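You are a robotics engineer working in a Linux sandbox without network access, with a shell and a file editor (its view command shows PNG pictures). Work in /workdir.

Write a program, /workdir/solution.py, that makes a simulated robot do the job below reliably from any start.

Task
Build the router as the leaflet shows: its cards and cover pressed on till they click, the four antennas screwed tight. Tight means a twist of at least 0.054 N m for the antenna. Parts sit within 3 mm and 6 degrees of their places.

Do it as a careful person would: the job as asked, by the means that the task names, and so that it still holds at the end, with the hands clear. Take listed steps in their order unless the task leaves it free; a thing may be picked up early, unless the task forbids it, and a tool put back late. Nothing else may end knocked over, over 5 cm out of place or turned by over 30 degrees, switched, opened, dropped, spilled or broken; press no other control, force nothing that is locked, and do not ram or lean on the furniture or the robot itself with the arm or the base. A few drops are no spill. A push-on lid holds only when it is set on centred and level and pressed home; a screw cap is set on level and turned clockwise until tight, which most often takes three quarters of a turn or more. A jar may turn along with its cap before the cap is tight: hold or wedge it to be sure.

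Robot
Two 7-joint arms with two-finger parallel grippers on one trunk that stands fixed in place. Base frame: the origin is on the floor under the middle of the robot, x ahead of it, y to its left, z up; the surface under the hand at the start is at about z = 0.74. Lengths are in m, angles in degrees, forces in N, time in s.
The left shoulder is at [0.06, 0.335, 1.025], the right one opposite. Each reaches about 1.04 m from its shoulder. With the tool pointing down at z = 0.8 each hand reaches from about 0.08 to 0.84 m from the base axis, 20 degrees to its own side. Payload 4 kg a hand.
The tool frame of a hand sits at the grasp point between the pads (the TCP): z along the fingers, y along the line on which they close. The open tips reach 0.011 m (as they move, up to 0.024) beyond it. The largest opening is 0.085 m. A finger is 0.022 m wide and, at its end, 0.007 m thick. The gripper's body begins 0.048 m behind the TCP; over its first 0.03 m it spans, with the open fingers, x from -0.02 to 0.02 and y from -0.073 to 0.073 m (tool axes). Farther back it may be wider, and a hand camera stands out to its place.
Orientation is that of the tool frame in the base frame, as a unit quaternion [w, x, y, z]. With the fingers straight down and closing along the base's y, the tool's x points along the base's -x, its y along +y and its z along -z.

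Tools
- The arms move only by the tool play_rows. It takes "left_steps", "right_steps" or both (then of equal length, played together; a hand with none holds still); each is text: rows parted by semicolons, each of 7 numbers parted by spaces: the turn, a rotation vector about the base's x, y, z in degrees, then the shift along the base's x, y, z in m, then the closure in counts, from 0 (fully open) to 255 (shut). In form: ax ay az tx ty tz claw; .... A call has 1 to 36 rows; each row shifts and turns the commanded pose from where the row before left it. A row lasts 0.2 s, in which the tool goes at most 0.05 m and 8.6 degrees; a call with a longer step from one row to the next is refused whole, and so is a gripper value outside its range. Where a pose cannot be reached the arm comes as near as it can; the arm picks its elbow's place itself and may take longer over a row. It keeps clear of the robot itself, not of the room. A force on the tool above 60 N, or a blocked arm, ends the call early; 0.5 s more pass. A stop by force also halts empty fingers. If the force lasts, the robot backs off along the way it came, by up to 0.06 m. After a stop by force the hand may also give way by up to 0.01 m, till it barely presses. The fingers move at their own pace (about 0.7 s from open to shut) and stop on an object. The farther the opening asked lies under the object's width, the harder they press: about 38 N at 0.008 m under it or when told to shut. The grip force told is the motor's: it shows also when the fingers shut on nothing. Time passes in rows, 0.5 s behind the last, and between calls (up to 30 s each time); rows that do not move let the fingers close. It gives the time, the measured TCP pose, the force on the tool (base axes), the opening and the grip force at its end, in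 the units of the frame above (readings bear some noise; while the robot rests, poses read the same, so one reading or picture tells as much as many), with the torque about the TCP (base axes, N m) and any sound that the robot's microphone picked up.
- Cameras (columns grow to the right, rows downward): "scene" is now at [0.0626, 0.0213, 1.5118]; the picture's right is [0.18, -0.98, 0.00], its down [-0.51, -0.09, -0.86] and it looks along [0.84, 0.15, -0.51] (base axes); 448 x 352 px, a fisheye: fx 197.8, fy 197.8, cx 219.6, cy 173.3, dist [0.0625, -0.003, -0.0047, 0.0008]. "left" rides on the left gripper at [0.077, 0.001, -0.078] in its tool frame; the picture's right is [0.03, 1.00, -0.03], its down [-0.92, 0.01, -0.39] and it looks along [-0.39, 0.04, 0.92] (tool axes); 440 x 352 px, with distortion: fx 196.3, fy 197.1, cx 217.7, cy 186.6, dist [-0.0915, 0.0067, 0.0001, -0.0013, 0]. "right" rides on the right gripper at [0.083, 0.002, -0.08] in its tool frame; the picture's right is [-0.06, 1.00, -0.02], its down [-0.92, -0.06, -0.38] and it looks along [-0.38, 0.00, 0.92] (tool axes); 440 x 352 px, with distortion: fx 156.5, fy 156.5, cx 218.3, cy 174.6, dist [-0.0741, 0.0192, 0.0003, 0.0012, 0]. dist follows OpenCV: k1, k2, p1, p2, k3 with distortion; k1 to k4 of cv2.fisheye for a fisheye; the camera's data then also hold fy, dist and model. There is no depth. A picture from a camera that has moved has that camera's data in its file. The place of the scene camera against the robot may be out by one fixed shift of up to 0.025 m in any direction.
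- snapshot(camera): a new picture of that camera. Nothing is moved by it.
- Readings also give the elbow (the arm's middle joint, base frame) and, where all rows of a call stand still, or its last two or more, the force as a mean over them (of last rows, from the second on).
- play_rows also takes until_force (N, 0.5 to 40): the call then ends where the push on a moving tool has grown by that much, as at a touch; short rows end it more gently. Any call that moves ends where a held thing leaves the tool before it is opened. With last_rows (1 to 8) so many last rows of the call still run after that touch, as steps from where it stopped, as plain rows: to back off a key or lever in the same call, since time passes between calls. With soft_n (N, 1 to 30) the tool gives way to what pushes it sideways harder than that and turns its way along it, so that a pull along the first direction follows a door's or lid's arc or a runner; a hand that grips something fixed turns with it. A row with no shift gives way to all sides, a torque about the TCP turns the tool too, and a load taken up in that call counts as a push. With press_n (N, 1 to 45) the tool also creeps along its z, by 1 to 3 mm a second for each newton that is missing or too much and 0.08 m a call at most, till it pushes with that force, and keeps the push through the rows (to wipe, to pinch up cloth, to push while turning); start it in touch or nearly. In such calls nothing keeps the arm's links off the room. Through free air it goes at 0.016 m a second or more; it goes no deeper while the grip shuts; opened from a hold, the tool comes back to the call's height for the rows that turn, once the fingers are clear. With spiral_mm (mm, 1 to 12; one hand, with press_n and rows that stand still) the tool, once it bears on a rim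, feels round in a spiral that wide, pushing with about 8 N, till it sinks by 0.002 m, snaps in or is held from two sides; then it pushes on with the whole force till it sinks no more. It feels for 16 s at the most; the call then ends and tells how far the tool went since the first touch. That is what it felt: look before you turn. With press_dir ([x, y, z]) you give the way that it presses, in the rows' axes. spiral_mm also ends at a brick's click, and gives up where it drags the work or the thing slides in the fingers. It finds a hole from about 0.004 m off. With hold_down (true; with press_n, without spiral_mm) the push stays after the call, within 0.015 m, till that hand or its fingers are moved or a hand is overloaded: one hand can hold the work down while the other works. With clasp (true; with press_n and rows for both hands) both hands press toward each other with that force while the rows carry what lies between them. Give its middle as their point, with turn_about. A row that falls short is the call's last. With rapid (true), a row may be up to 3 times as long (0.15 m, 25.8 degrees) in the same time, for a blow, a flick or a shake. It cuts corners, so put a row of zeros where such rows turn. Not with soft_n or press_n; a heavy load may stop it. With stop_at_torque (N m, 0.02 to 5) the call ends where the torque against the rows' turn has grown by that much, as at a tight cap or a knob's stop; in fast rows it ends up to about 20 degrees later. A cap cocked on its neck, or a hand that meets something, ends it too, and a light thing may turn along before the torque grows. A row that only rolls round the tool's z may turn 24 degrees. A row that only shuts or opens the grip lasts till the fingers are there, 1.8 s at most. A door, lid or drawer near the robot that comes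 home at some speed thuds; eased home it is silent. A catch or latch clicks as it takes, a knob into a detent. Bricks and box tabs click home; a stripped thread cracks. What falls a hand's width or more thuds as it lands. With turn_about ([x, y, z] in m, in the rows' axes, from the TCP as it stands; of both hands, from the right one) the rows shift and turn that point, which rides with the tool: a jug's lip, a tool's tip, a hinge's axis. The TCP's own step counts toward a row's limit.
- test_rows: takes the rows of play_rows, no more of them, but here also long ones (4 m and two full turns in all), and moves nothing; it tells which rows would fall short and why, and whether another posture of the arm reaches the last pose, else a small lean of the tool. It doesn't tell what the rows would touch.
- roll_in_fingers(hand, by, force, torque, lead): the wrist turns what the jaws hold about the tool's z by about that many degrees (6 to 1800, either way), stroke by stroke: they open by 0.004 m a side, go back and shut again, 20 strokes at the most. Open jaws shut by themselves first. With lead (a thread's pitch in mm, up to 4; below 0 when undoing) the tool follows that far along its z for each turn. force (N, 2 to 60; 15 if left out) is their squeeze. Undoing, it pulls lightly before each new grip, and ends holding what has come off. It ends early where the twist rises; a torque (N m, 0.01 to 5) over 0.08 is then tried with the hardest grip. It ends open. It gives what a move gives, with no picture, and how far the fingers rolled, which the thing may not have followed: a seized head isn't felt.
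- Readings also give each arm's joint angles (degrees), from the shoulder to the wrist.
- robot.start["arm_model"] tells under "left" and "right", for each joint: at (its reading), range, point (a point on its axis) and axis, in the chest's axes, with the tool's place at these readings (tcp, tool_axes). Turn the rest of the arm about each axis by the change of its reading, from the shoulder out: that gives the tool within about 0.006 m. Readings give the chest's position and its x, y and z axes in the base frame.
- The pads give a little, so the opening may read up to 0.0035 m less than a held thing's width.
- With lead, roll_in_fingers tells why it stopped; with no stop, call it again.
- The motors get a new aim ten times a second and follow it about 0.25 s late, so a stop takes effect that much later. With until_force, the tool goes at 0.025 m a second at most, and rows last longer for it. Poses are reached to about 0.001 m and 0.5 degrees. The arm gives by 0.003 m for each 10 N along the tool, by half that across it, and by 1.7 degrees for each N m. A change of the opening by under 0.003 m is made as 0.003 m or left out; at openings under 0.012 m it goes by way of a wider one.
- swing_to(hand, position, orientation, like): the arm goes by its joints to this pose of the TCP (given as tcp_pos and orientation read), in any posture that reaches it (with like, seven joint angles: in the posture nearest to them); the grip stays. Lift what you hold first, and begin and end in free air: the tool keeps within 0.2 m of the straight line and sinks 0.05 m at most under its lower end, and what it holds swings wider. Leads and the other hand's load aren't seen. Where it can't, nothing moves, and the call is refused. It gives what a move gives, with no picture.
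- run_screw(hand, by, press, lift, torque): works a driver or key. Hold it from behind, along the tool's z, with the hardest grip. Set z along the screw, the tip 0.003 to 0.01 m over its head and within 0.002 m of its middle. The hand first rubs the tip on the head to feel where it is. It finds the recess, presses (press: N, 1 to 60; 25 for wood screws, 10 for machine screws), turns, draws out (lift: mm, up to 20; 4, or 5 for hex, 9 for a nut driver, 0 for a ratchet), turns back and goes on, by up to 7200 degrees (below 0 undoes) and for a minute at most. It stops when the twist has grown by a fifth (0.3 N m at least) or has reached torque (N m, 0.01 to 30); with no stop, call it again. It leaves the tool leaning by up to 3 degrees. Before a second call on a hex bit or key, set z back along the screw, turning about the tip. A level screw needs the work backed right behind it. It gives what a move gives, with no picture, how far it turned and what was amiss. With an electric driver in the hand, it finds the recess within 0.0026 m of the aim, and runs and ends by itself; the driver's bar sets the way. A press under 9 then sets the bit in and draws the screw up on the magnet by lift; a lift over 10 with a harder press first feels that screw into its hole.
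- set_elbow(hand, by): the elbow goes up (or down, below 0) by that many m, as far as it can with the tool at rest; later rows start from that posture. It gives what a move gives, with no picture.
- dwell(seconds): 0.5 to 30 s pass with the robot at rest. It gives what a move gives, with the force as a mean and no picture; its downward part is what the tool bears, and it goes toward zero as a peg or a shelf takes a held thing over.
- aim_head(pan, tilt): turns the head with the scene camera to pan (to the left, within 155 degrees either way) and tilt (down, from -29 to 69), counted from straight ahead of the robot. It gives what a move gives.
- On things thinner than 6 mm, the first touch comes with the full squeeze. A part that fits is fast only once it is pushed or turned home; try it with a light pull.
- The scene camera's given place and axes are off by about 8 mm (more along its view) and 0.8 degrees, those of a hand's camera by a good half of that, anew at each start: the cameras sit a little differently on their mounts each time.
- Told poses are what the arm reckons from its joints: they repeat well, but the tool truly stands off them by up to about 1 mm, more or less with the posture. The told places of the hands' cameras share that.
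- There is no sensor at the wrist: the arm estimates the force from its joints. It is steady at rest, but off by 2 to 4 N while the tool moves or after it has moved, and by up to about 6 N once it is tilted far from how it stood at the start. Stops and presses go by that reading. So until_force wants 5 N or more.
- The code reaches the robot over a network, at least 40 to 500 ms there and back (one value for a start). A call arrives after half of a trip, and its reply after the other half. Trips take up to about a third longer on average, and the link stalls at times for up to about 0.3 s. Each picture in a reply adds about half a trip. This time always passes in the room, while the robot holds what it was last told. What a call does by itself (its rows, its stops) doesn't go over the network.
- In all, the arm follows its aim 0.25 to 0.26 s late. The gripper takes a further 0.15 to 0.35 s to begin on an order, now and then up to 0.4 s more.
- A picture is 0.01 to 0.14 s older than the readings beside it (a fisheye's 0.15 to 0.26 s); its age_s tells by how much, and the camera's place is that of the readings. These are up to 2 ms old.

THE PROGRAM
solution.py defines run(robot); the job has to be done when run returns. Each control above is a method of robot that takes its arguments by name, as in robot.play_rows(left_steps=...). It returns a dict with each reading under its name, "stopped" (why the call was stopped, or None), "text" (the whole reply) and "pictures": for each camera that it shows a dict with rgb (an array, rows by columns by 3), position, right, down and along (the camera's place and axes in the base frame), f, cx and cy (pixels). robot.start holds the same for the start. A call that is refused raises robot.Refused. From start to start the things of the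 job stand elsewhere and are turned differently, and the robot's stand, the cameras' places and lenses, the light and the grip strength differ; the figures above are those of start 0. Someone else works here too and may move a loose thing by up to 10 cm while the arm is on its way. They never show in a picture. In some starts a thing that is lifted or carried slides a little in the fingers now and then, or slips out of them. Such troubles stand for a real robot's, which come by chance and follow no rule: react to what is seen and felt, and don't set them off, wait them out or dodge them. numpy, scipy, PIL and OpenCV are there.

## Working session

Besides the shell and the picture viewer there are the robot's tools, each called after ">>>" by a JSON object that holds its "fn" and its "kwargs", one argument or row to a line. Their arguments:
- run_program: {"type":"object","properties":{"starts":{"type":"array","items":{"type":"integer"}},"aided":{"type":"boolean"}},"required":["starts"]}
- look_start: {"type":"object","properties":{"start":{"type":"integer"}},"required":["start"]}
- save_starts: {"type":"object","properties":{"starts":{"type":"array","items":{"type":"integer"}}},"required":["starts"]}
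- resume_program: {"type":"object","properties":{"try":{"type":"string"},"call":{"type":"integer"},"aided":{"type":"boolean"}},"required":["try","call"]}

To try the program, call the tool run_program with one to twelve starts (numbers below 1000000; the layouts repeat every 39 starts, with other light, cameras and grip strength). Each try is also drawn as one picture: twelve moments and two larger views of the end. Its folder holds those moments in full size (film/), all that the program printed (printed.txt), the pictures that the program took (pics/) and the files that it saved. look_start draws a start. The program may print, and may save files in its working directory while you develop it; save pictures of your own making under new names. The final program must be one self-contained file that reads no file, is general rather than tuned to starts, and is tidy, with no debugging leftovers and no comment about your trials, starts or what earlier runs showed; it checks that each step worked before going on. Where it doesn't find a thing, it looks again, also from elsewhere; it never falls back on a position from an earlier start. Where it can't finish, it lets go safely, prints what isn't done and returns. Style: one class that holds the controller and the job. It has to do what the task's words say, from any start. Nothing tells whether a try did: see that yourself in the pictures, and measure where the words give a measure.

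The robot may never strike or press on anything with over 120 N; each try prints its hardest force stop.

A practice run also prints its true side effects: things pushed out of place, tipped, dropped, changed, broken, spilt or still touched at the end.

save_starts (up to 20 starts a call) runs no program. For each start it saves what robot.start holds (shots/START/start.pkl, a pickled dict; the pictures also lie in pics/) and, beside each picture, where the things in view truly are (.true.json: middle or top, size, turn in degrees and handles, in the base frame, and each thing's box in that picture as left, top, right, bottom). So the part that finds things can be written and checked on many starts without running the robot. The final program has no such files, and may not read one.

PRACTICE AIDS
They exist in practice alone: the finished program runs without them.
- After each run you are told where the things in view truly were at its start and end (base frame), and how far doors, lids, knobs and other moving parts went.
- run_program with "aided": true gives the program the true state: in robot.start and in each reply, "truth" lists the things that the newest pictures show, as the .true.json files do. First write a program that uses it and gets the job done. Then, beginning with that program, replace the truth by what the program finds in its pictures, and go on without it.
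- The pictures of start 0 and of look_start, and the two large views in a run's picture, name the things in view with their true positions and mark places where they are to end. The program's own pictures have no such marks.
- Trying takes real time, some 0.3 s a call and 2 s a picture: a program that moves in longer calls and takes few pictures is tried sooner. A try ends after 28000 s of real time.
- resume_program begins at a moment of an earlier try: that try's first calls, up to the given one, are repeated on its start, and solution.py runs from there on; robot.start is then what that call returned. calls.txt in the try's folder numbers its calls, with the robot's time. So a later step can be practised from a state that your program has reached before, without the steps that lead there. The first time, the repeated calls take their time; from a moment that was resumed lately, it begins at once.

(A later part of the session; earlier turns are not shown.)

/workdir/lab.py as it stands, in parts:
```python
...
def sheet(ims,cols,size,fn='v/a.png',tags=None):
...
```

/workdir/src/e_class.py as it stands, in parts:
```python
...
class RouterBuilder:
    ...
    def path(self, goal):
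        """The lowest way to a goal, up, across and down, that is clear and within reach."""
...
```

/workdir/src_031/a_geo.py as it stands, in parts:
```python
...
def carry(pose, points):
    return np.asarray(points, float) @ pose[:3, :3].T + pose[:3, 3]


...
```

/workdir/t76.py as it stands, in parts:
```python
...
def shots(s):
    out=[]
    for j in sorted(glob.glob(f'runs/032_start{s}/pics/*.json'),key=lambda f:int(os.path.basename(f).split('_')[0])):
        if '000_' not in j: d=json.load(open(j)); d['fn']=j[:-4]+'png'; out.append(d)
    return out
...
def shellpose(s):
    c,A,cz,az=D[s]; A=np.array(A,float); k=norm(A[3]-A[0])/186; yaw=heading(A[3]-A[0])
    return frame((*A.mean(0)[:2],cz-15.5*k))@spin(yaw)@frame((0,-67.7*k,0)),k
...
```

View /workdir/v/a.png

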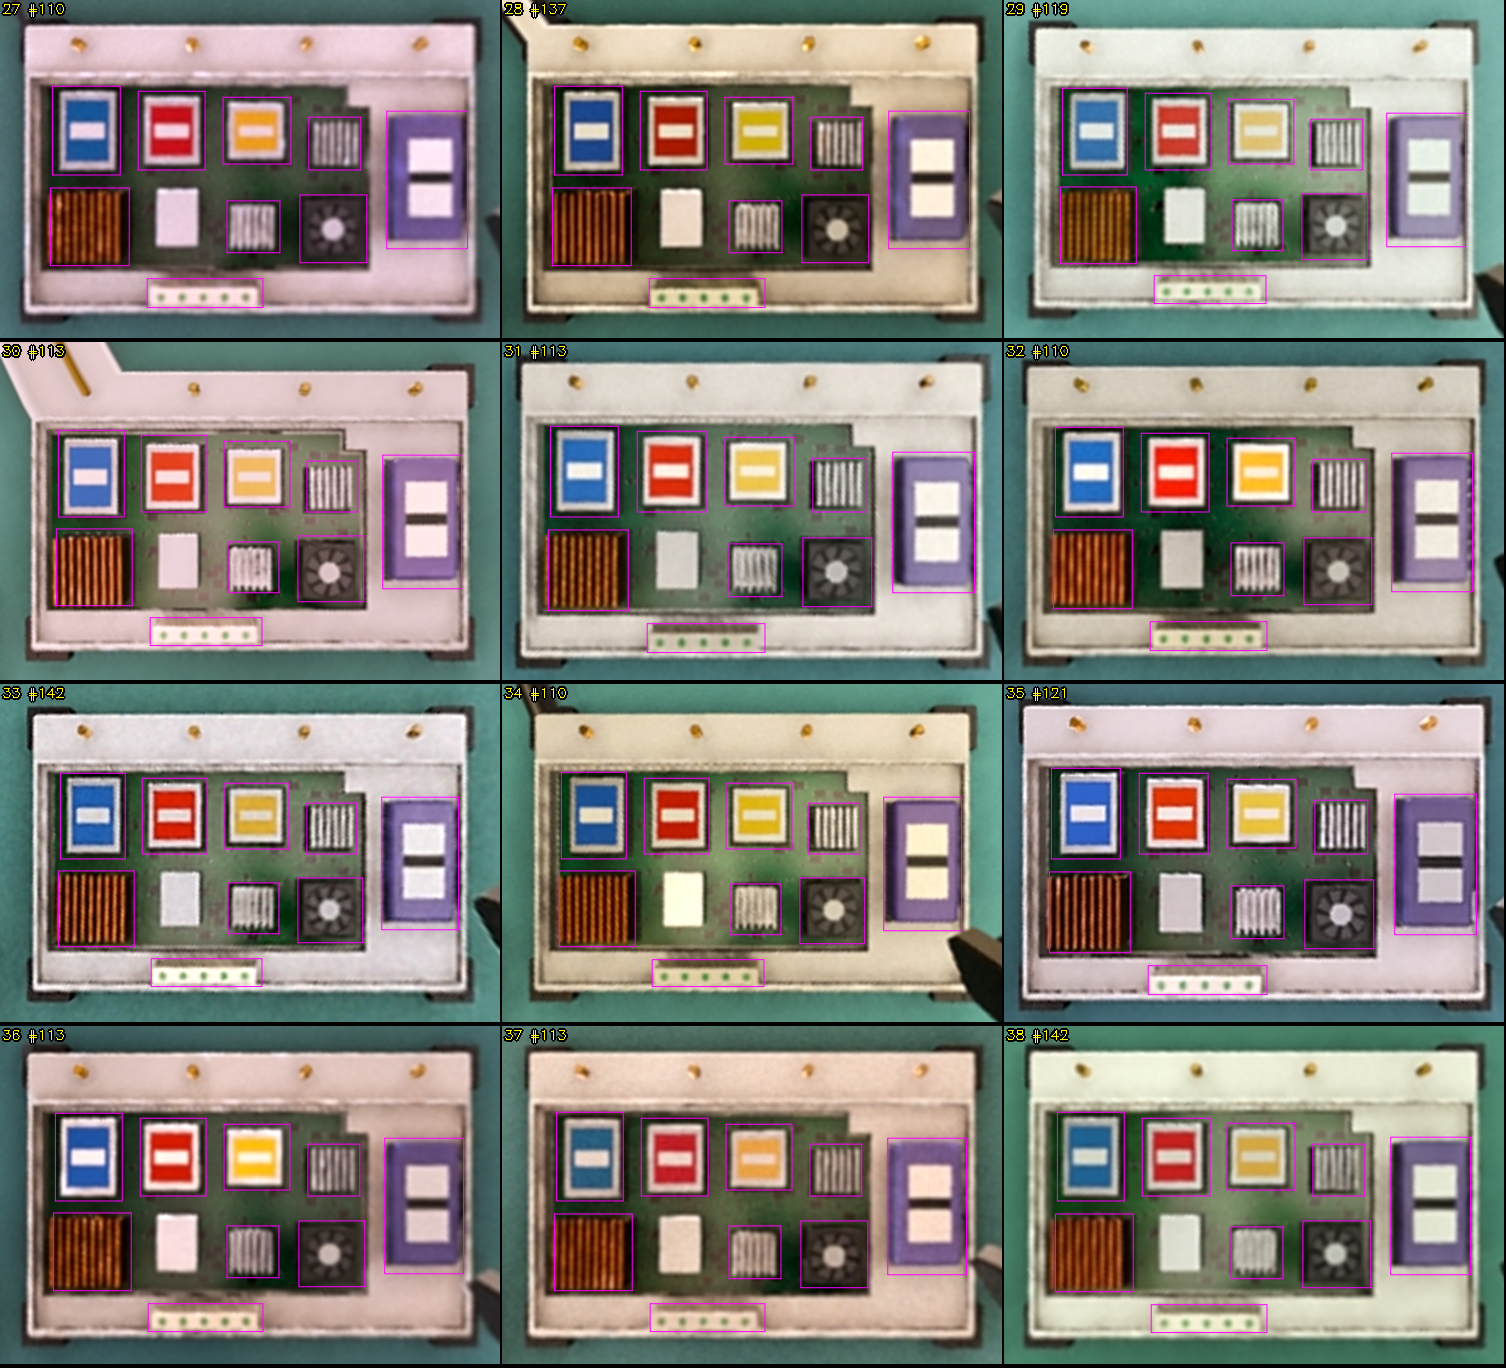

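```bash
cd /workdir && cat > t77.py <<'E'
from t76 import *
def ray(d):
    a=np.array(d['along']);dn=np.array(d['down']); return np.array(d['position'])*1000,a*math.cos(.26)-dn*math.sin(.26)
def story(s):
    S,k=shellpose(s); P=shots(s); C=[int(os.path.basename(d['fn']).split('_')[0]) for d in P]
    pts=[]
    for d in P:
        o,r=ray(d); pts.append(carry(inv(S),o+r*(S[2,3]+10-o[2])/r[2])[:2])
    H=[d['position'][2]*1000-S[2,3] for d in P]
    out=[];i=30
    while i<len(P)-43:
        n=1
        while n<3 and norm(pts[i+n]-pts[i])<32+H[i]/12 and C[i+n]-C[i+n-1]<=3 and (n>1 or abs(P[i+1]['right'][2])>0.25): n+=1
        out.append('%d:%s(%.0f,%.0f)'%(i,' .SL'[n],*pts[i]) if n>1 else '.'); i+=n
    return ' '.join(out)
if __name__=='__main__':
    for s in (27,28,29,31,33,35,38): print(s,story(s))
E
python t77.py
```

```text
27 30:L(452,-122) . . 35:L(-5,0) 38:L(256,-21) . . 43:L(-75,22) 46:L(253,-185) . . 51:L(-31,21) 54:L(303,-154) . . 59:L(14,21) 62:L(212,91) . . 67:L(54,14) 70:L(321,9) . . 75:L(12,-28) 78:L(191,-37) . . 83:L(-83,-30) 86:L(363,133) . . 91:L(-11,-61) 94:L(427,117) . . 99:L(106,-4) 102:L(420,-37) . . 107:L(53,-29)
28 30:L(415,140) 33:L(321,-18) . 37:S(271,-145) . . 41:L(-23,5) . . 46:L(-22,3) 49:L(241,78) . . 54:L(-86,26) 57:L(153,-213) . 61:L(-37,19) 64:L(2,21) . . 69:L(-36,19) 72:L(414,138) . 76:L(414,138) 79:L(470,182) . . 84:L(5,25) 87:L(321,-17) . . 92:L(46,19) 95:L(335,68) . . . . 102:L(5,-26) 105:L(450,-22) . . 110:L(-81,-26) 113:L(262,122) . . 118:L(-21,-59) 121:L(374,44) . . 126:L(94,0) 129:L(382,-37) . . 134:L(46,-26)
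29 . 31:S(42,-133) 33:L(144,-199) 36:L(409,-59) 39:L(287,-131) . . 44:L(-31,16) 47:L(244,-27) . . 52:L(-83,23) 55:L(188,-37) . . 60:L(-39,23) 63:L(150,-208) . . 68:L(5,25) 71:L(408,-58) . . 76:L(42,25) 79:L(452,-196) . . 84:L(-1,-15) 87:L(278,31) . . 92:L(-85,-16) 95:L(399,75) . . 100:L(-28,-49) 103:L(361,80) . . 108:L(87,12) 111:L(352,-11) . . 116:L(41,-16)
31 30:L(505,34) 33:L(455,-122) . . 38:L(-17,31) 41:L(280,-107) . . 46:L(-86,42) 49:L(361,45) . . 54:L(-39,42) 57:L(238,96) . . 62:L(8,42) 65:L(215,-117) . . 70:L(51,33) 73:L(429,108) . . 78:L(4,-10) 81:L(209,-62) . . 86:L(-85,-9) 89:L(506,33) . . 94:L(-22,-43) 97:L(364,140) . . 102:L(103,17) 105:L(403,-17) . . 110:L(48,-11) 113:L(6,28) 116:L(-330,-70)
33 . 31:S(58,-135) 33:L(448,10) 36:L(286,-130) . . 41:L(-14,10) 44:L(328,90) . . 49:L(-79,28) 52:L(171,-15) . . 57:L(-37,28) 60:L(374,-41) . 64:L(145,3) 67:L(172,22) . 71:L(64,26) 74:L(180,15) . 78:L(8,-138) . 82:L(8,-140) . 86:L(7,-138) . . 91:L(8,22) 94:L(245,109) . . 99:L(48,22) 102:L(448,11) . . 107:L(7,-19) 110:L(347,35) . . 115:L(-75,-19) 118:L(245,-13) . . 123:L(-18,-51) 126:L(447,140) . . 131:L(96,6) 134:L(268,45) . . 139:L(47,-21)
35 30:L(402,38) 33:L(331,58) 36:L(403,-132) . . 41:L(-30,-4) . . 46:L(-30,-7) 49:L(272,17) . . 54:L(-92,19) 57:L(184,18) . . 62:L(-46,20) 65:L(403,-35) . . 70:L(0,20) 73:L(163,-60) . . 78:L(42,14) 81:L(331,58) . . 86:L(-2,-30) 89:L(402,39) . . 94:L(-90,-31) 97:L(268,-118) . . 102:L(-28,-66) 105:L(403,108) . . 110:L(89,-4) 113:L(308,106) . . 118:L(41,-30)
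38 30:L(185,-84) 33:L(273,5) 36:L(357,-108) . . 41:L(-48,4) 44:L(194,58) . . 49:L(-101,25) 52:L(-73,-196) . . 57:L(-57,26) 60:L(360,-35) . 64:L(79,12) 67:L(150,-0) . . 72:L(-12,27) 75:L(182,-82) . 79:L(68,-5) 82:L(125,-25) . 86:L(-117,-139) . 90:L(-98,-127) . 94:L(4,-132) . . 99:L(47,26) 102:L(272,4) . . 107:L(-13,-23) 110:L(245,117) . . 115:L(-102,-26) 118:L(312,118) . . 123:L(-41,-59) 126:L(443,145) . . 131:L(76,6) 134:L(256,50) . . 139:L(26,-20)
```

```bash
cd /workdir && cat > t78.py <<'E'
from t76 import *
ims=[];tags=[]
for s,ns in ((28,(41,46,57,60,61,64,72,75,76,79,98,99,100)),(35,(41,46)),(33,(60,63,64,67,71,74,78,82,86)),(38,(60,63,64,67,75,79,82,86,90,94))):
    P=shots(s)
    for n in ns: im=cv2.imread(P[n]['fn'])[:260,80:360,::-1]; ims.append(im/np.percentile(im,98)*240); tags.append('%d #%d'%(s,n))
sheet(ims,7,(250,232),'v/a.png',tags)
E
python t78.py
```

```text
(no output)
```

View /workdir/v/a.png

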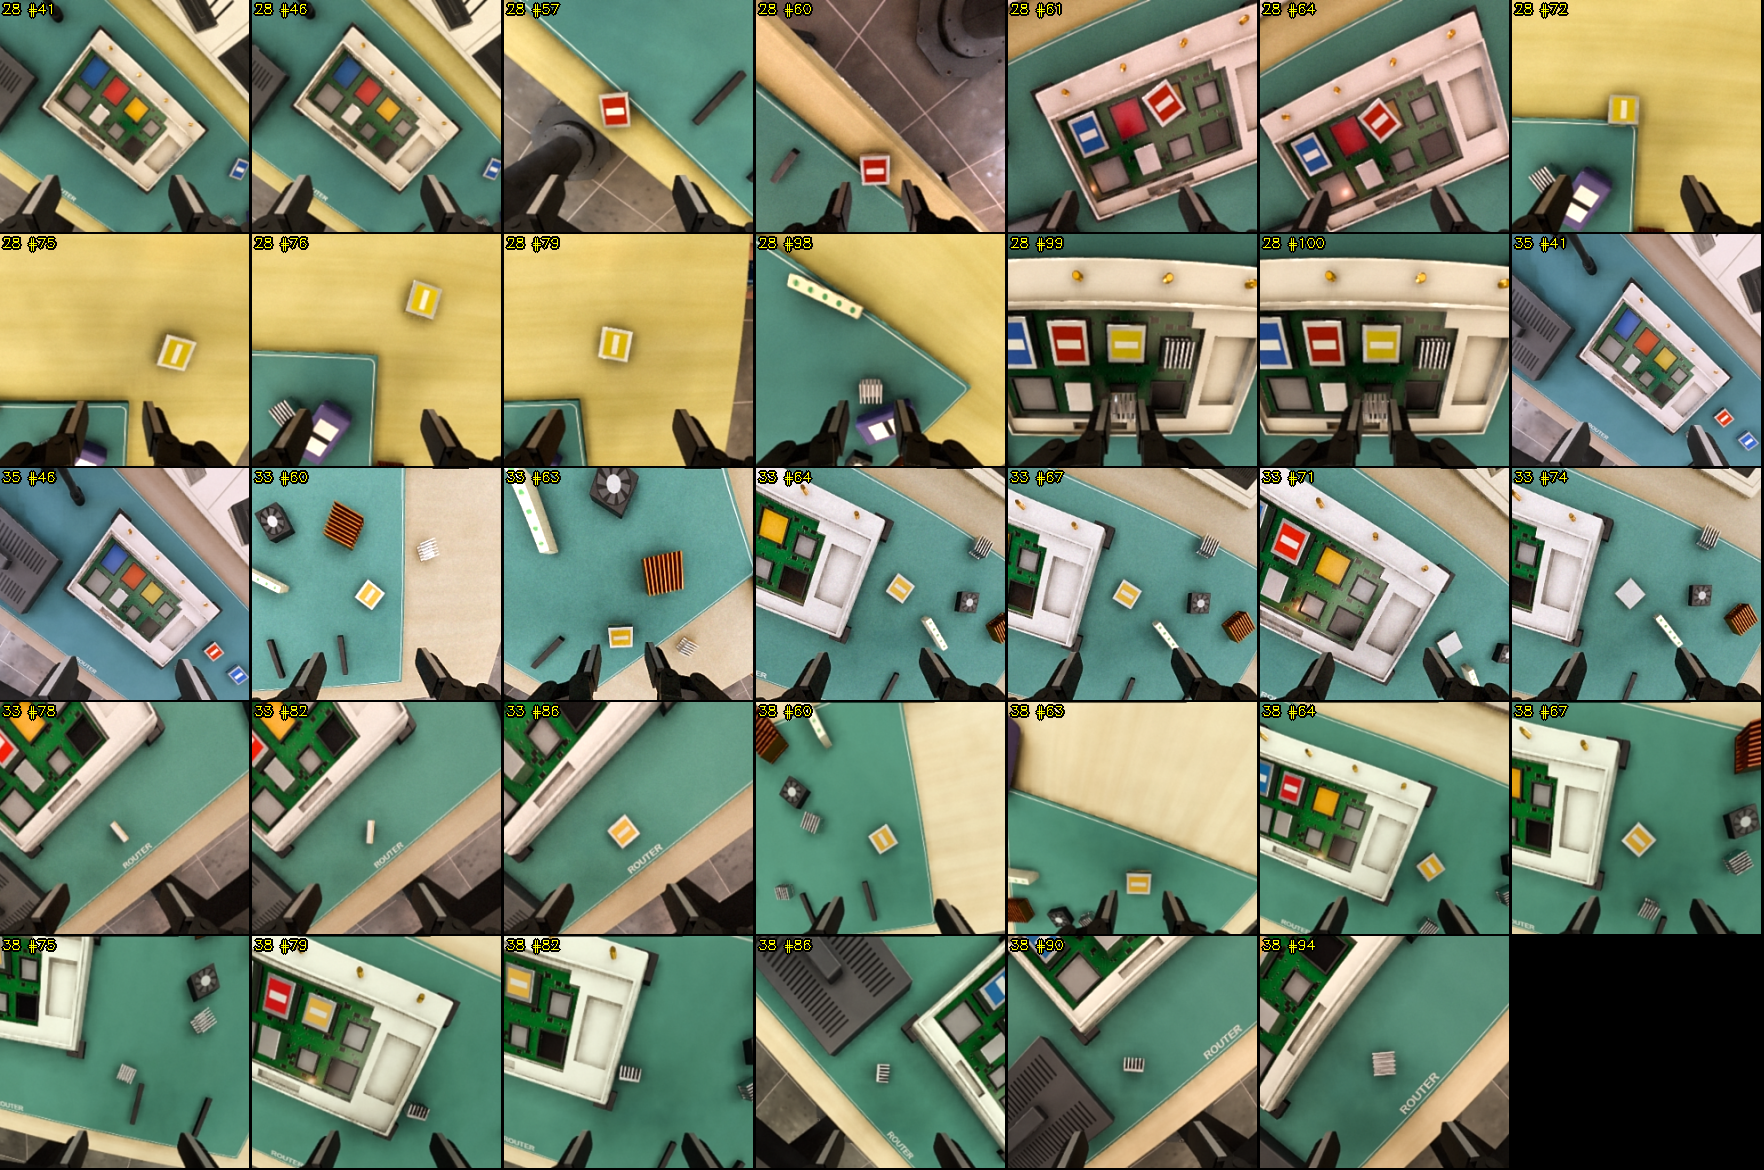

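```bash
cd /workdir && cat > t79.py <<'E'
from t77 import *
P=shots(31); S,k=shellpose(31)
print([(i,*np.round(carry(inv(S),np.array(d['position'])*1000)).astype(int).tolist()) for i,d in enumerate(P) if 115<i<131])
ims=[];tags=[]
for s in D:
    im=cv2.imread(sorted(glob.glob(f'runs/032_start{s}/film/11_*'))[0])[:,:,::-1]; ims.append(im); tags.append(s)
for n in (120,121,124,126): ims.append(cv2.imread(P[n]['fn'])[:,:,::-1]); tags.append('31 #%d'%n)
sheet(ims,4,(420,320),'v/a.png',tags)
E
python t79.py; cmp solution.py runs/032_start38/solution.py && echo same
```

```text
[(116, -316, -111, 320), (117, -187, -17, 275), (118, -338, -161, 316), (119, -334, -37, 157), (120, 77, -14, 159), (121, 1, -12, 340), (122, 112, -118, 299), (123, -147, 45, 294), (124, 82, -13, 176), (125, 75, -14, 159), (126, 0, -15, 340), (127, 111, -119, 300), (128, -149, 44, 294), (129, -199, 52, 297), (130, -319, 21, 283)]
same
```

View /workdir/v/a.png

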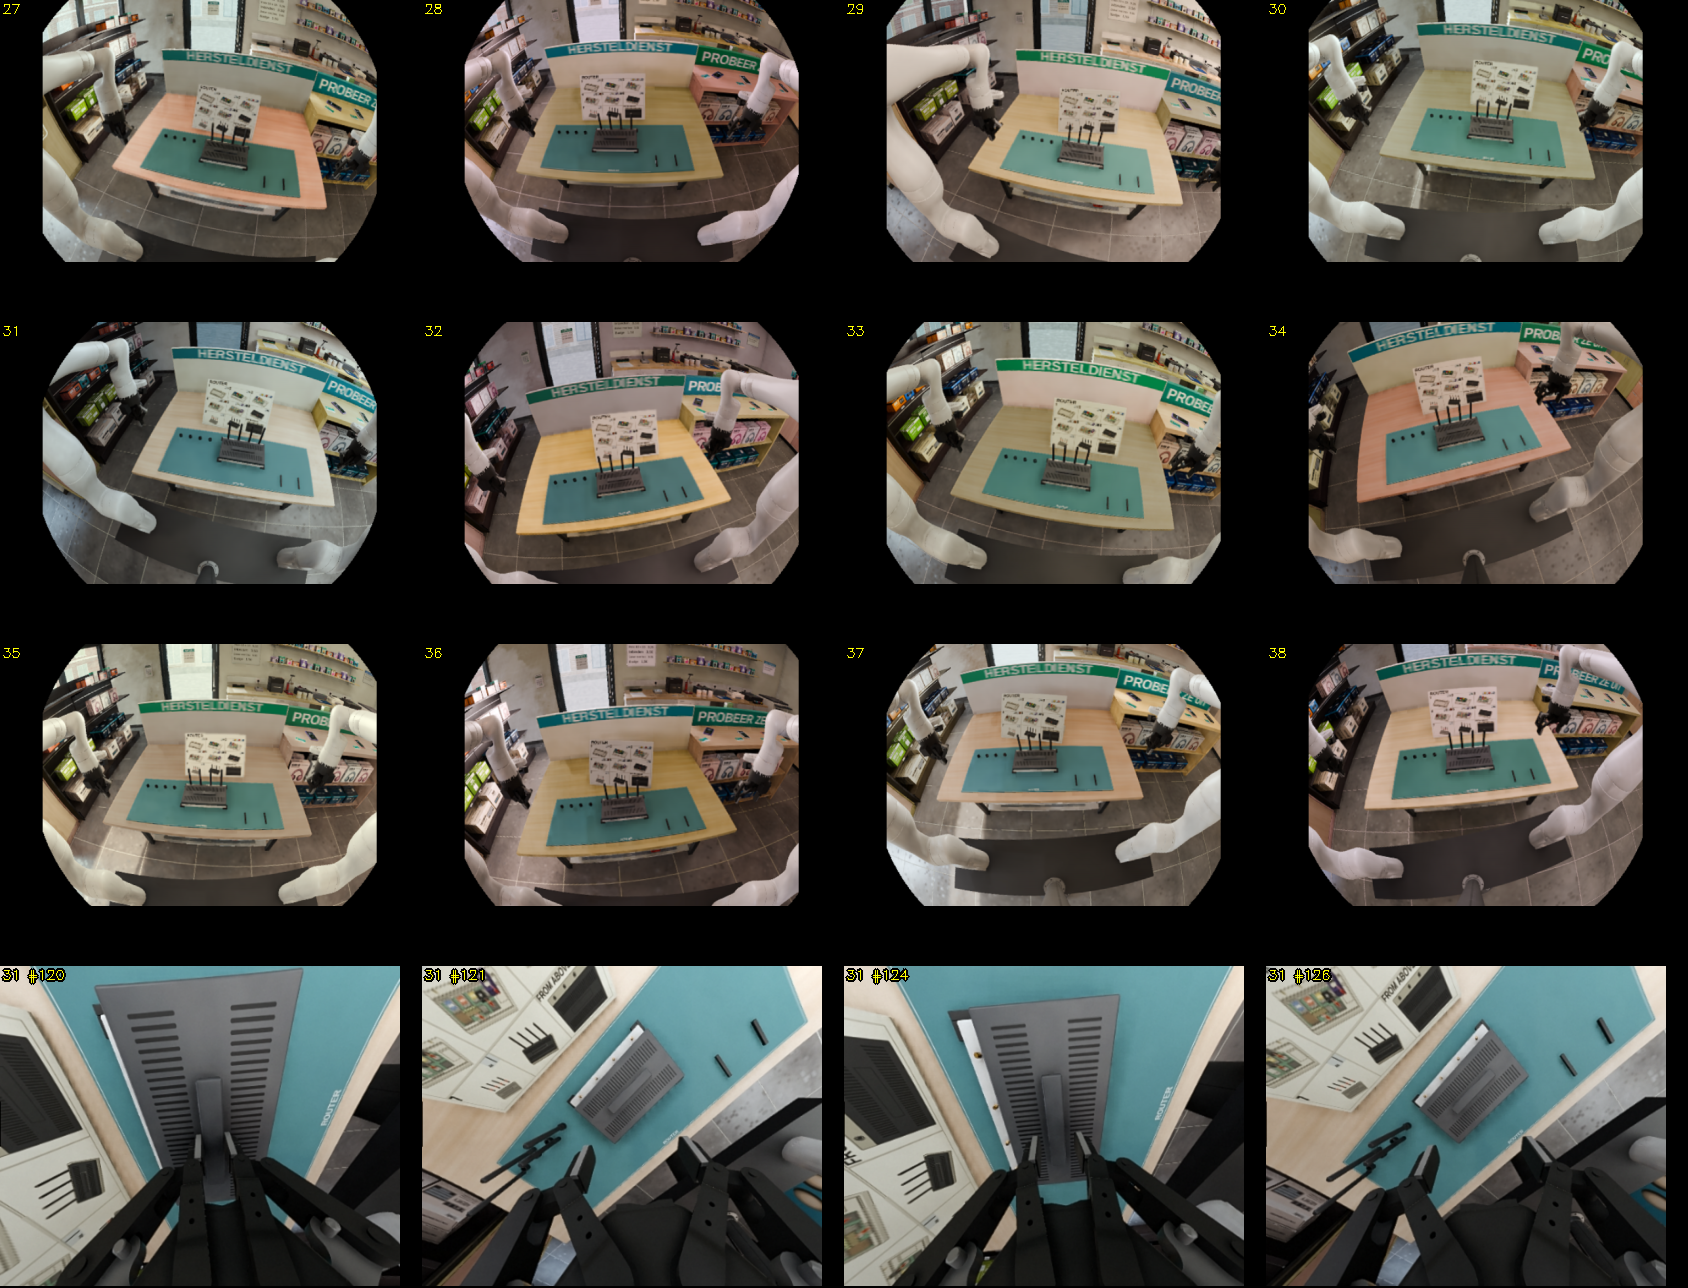

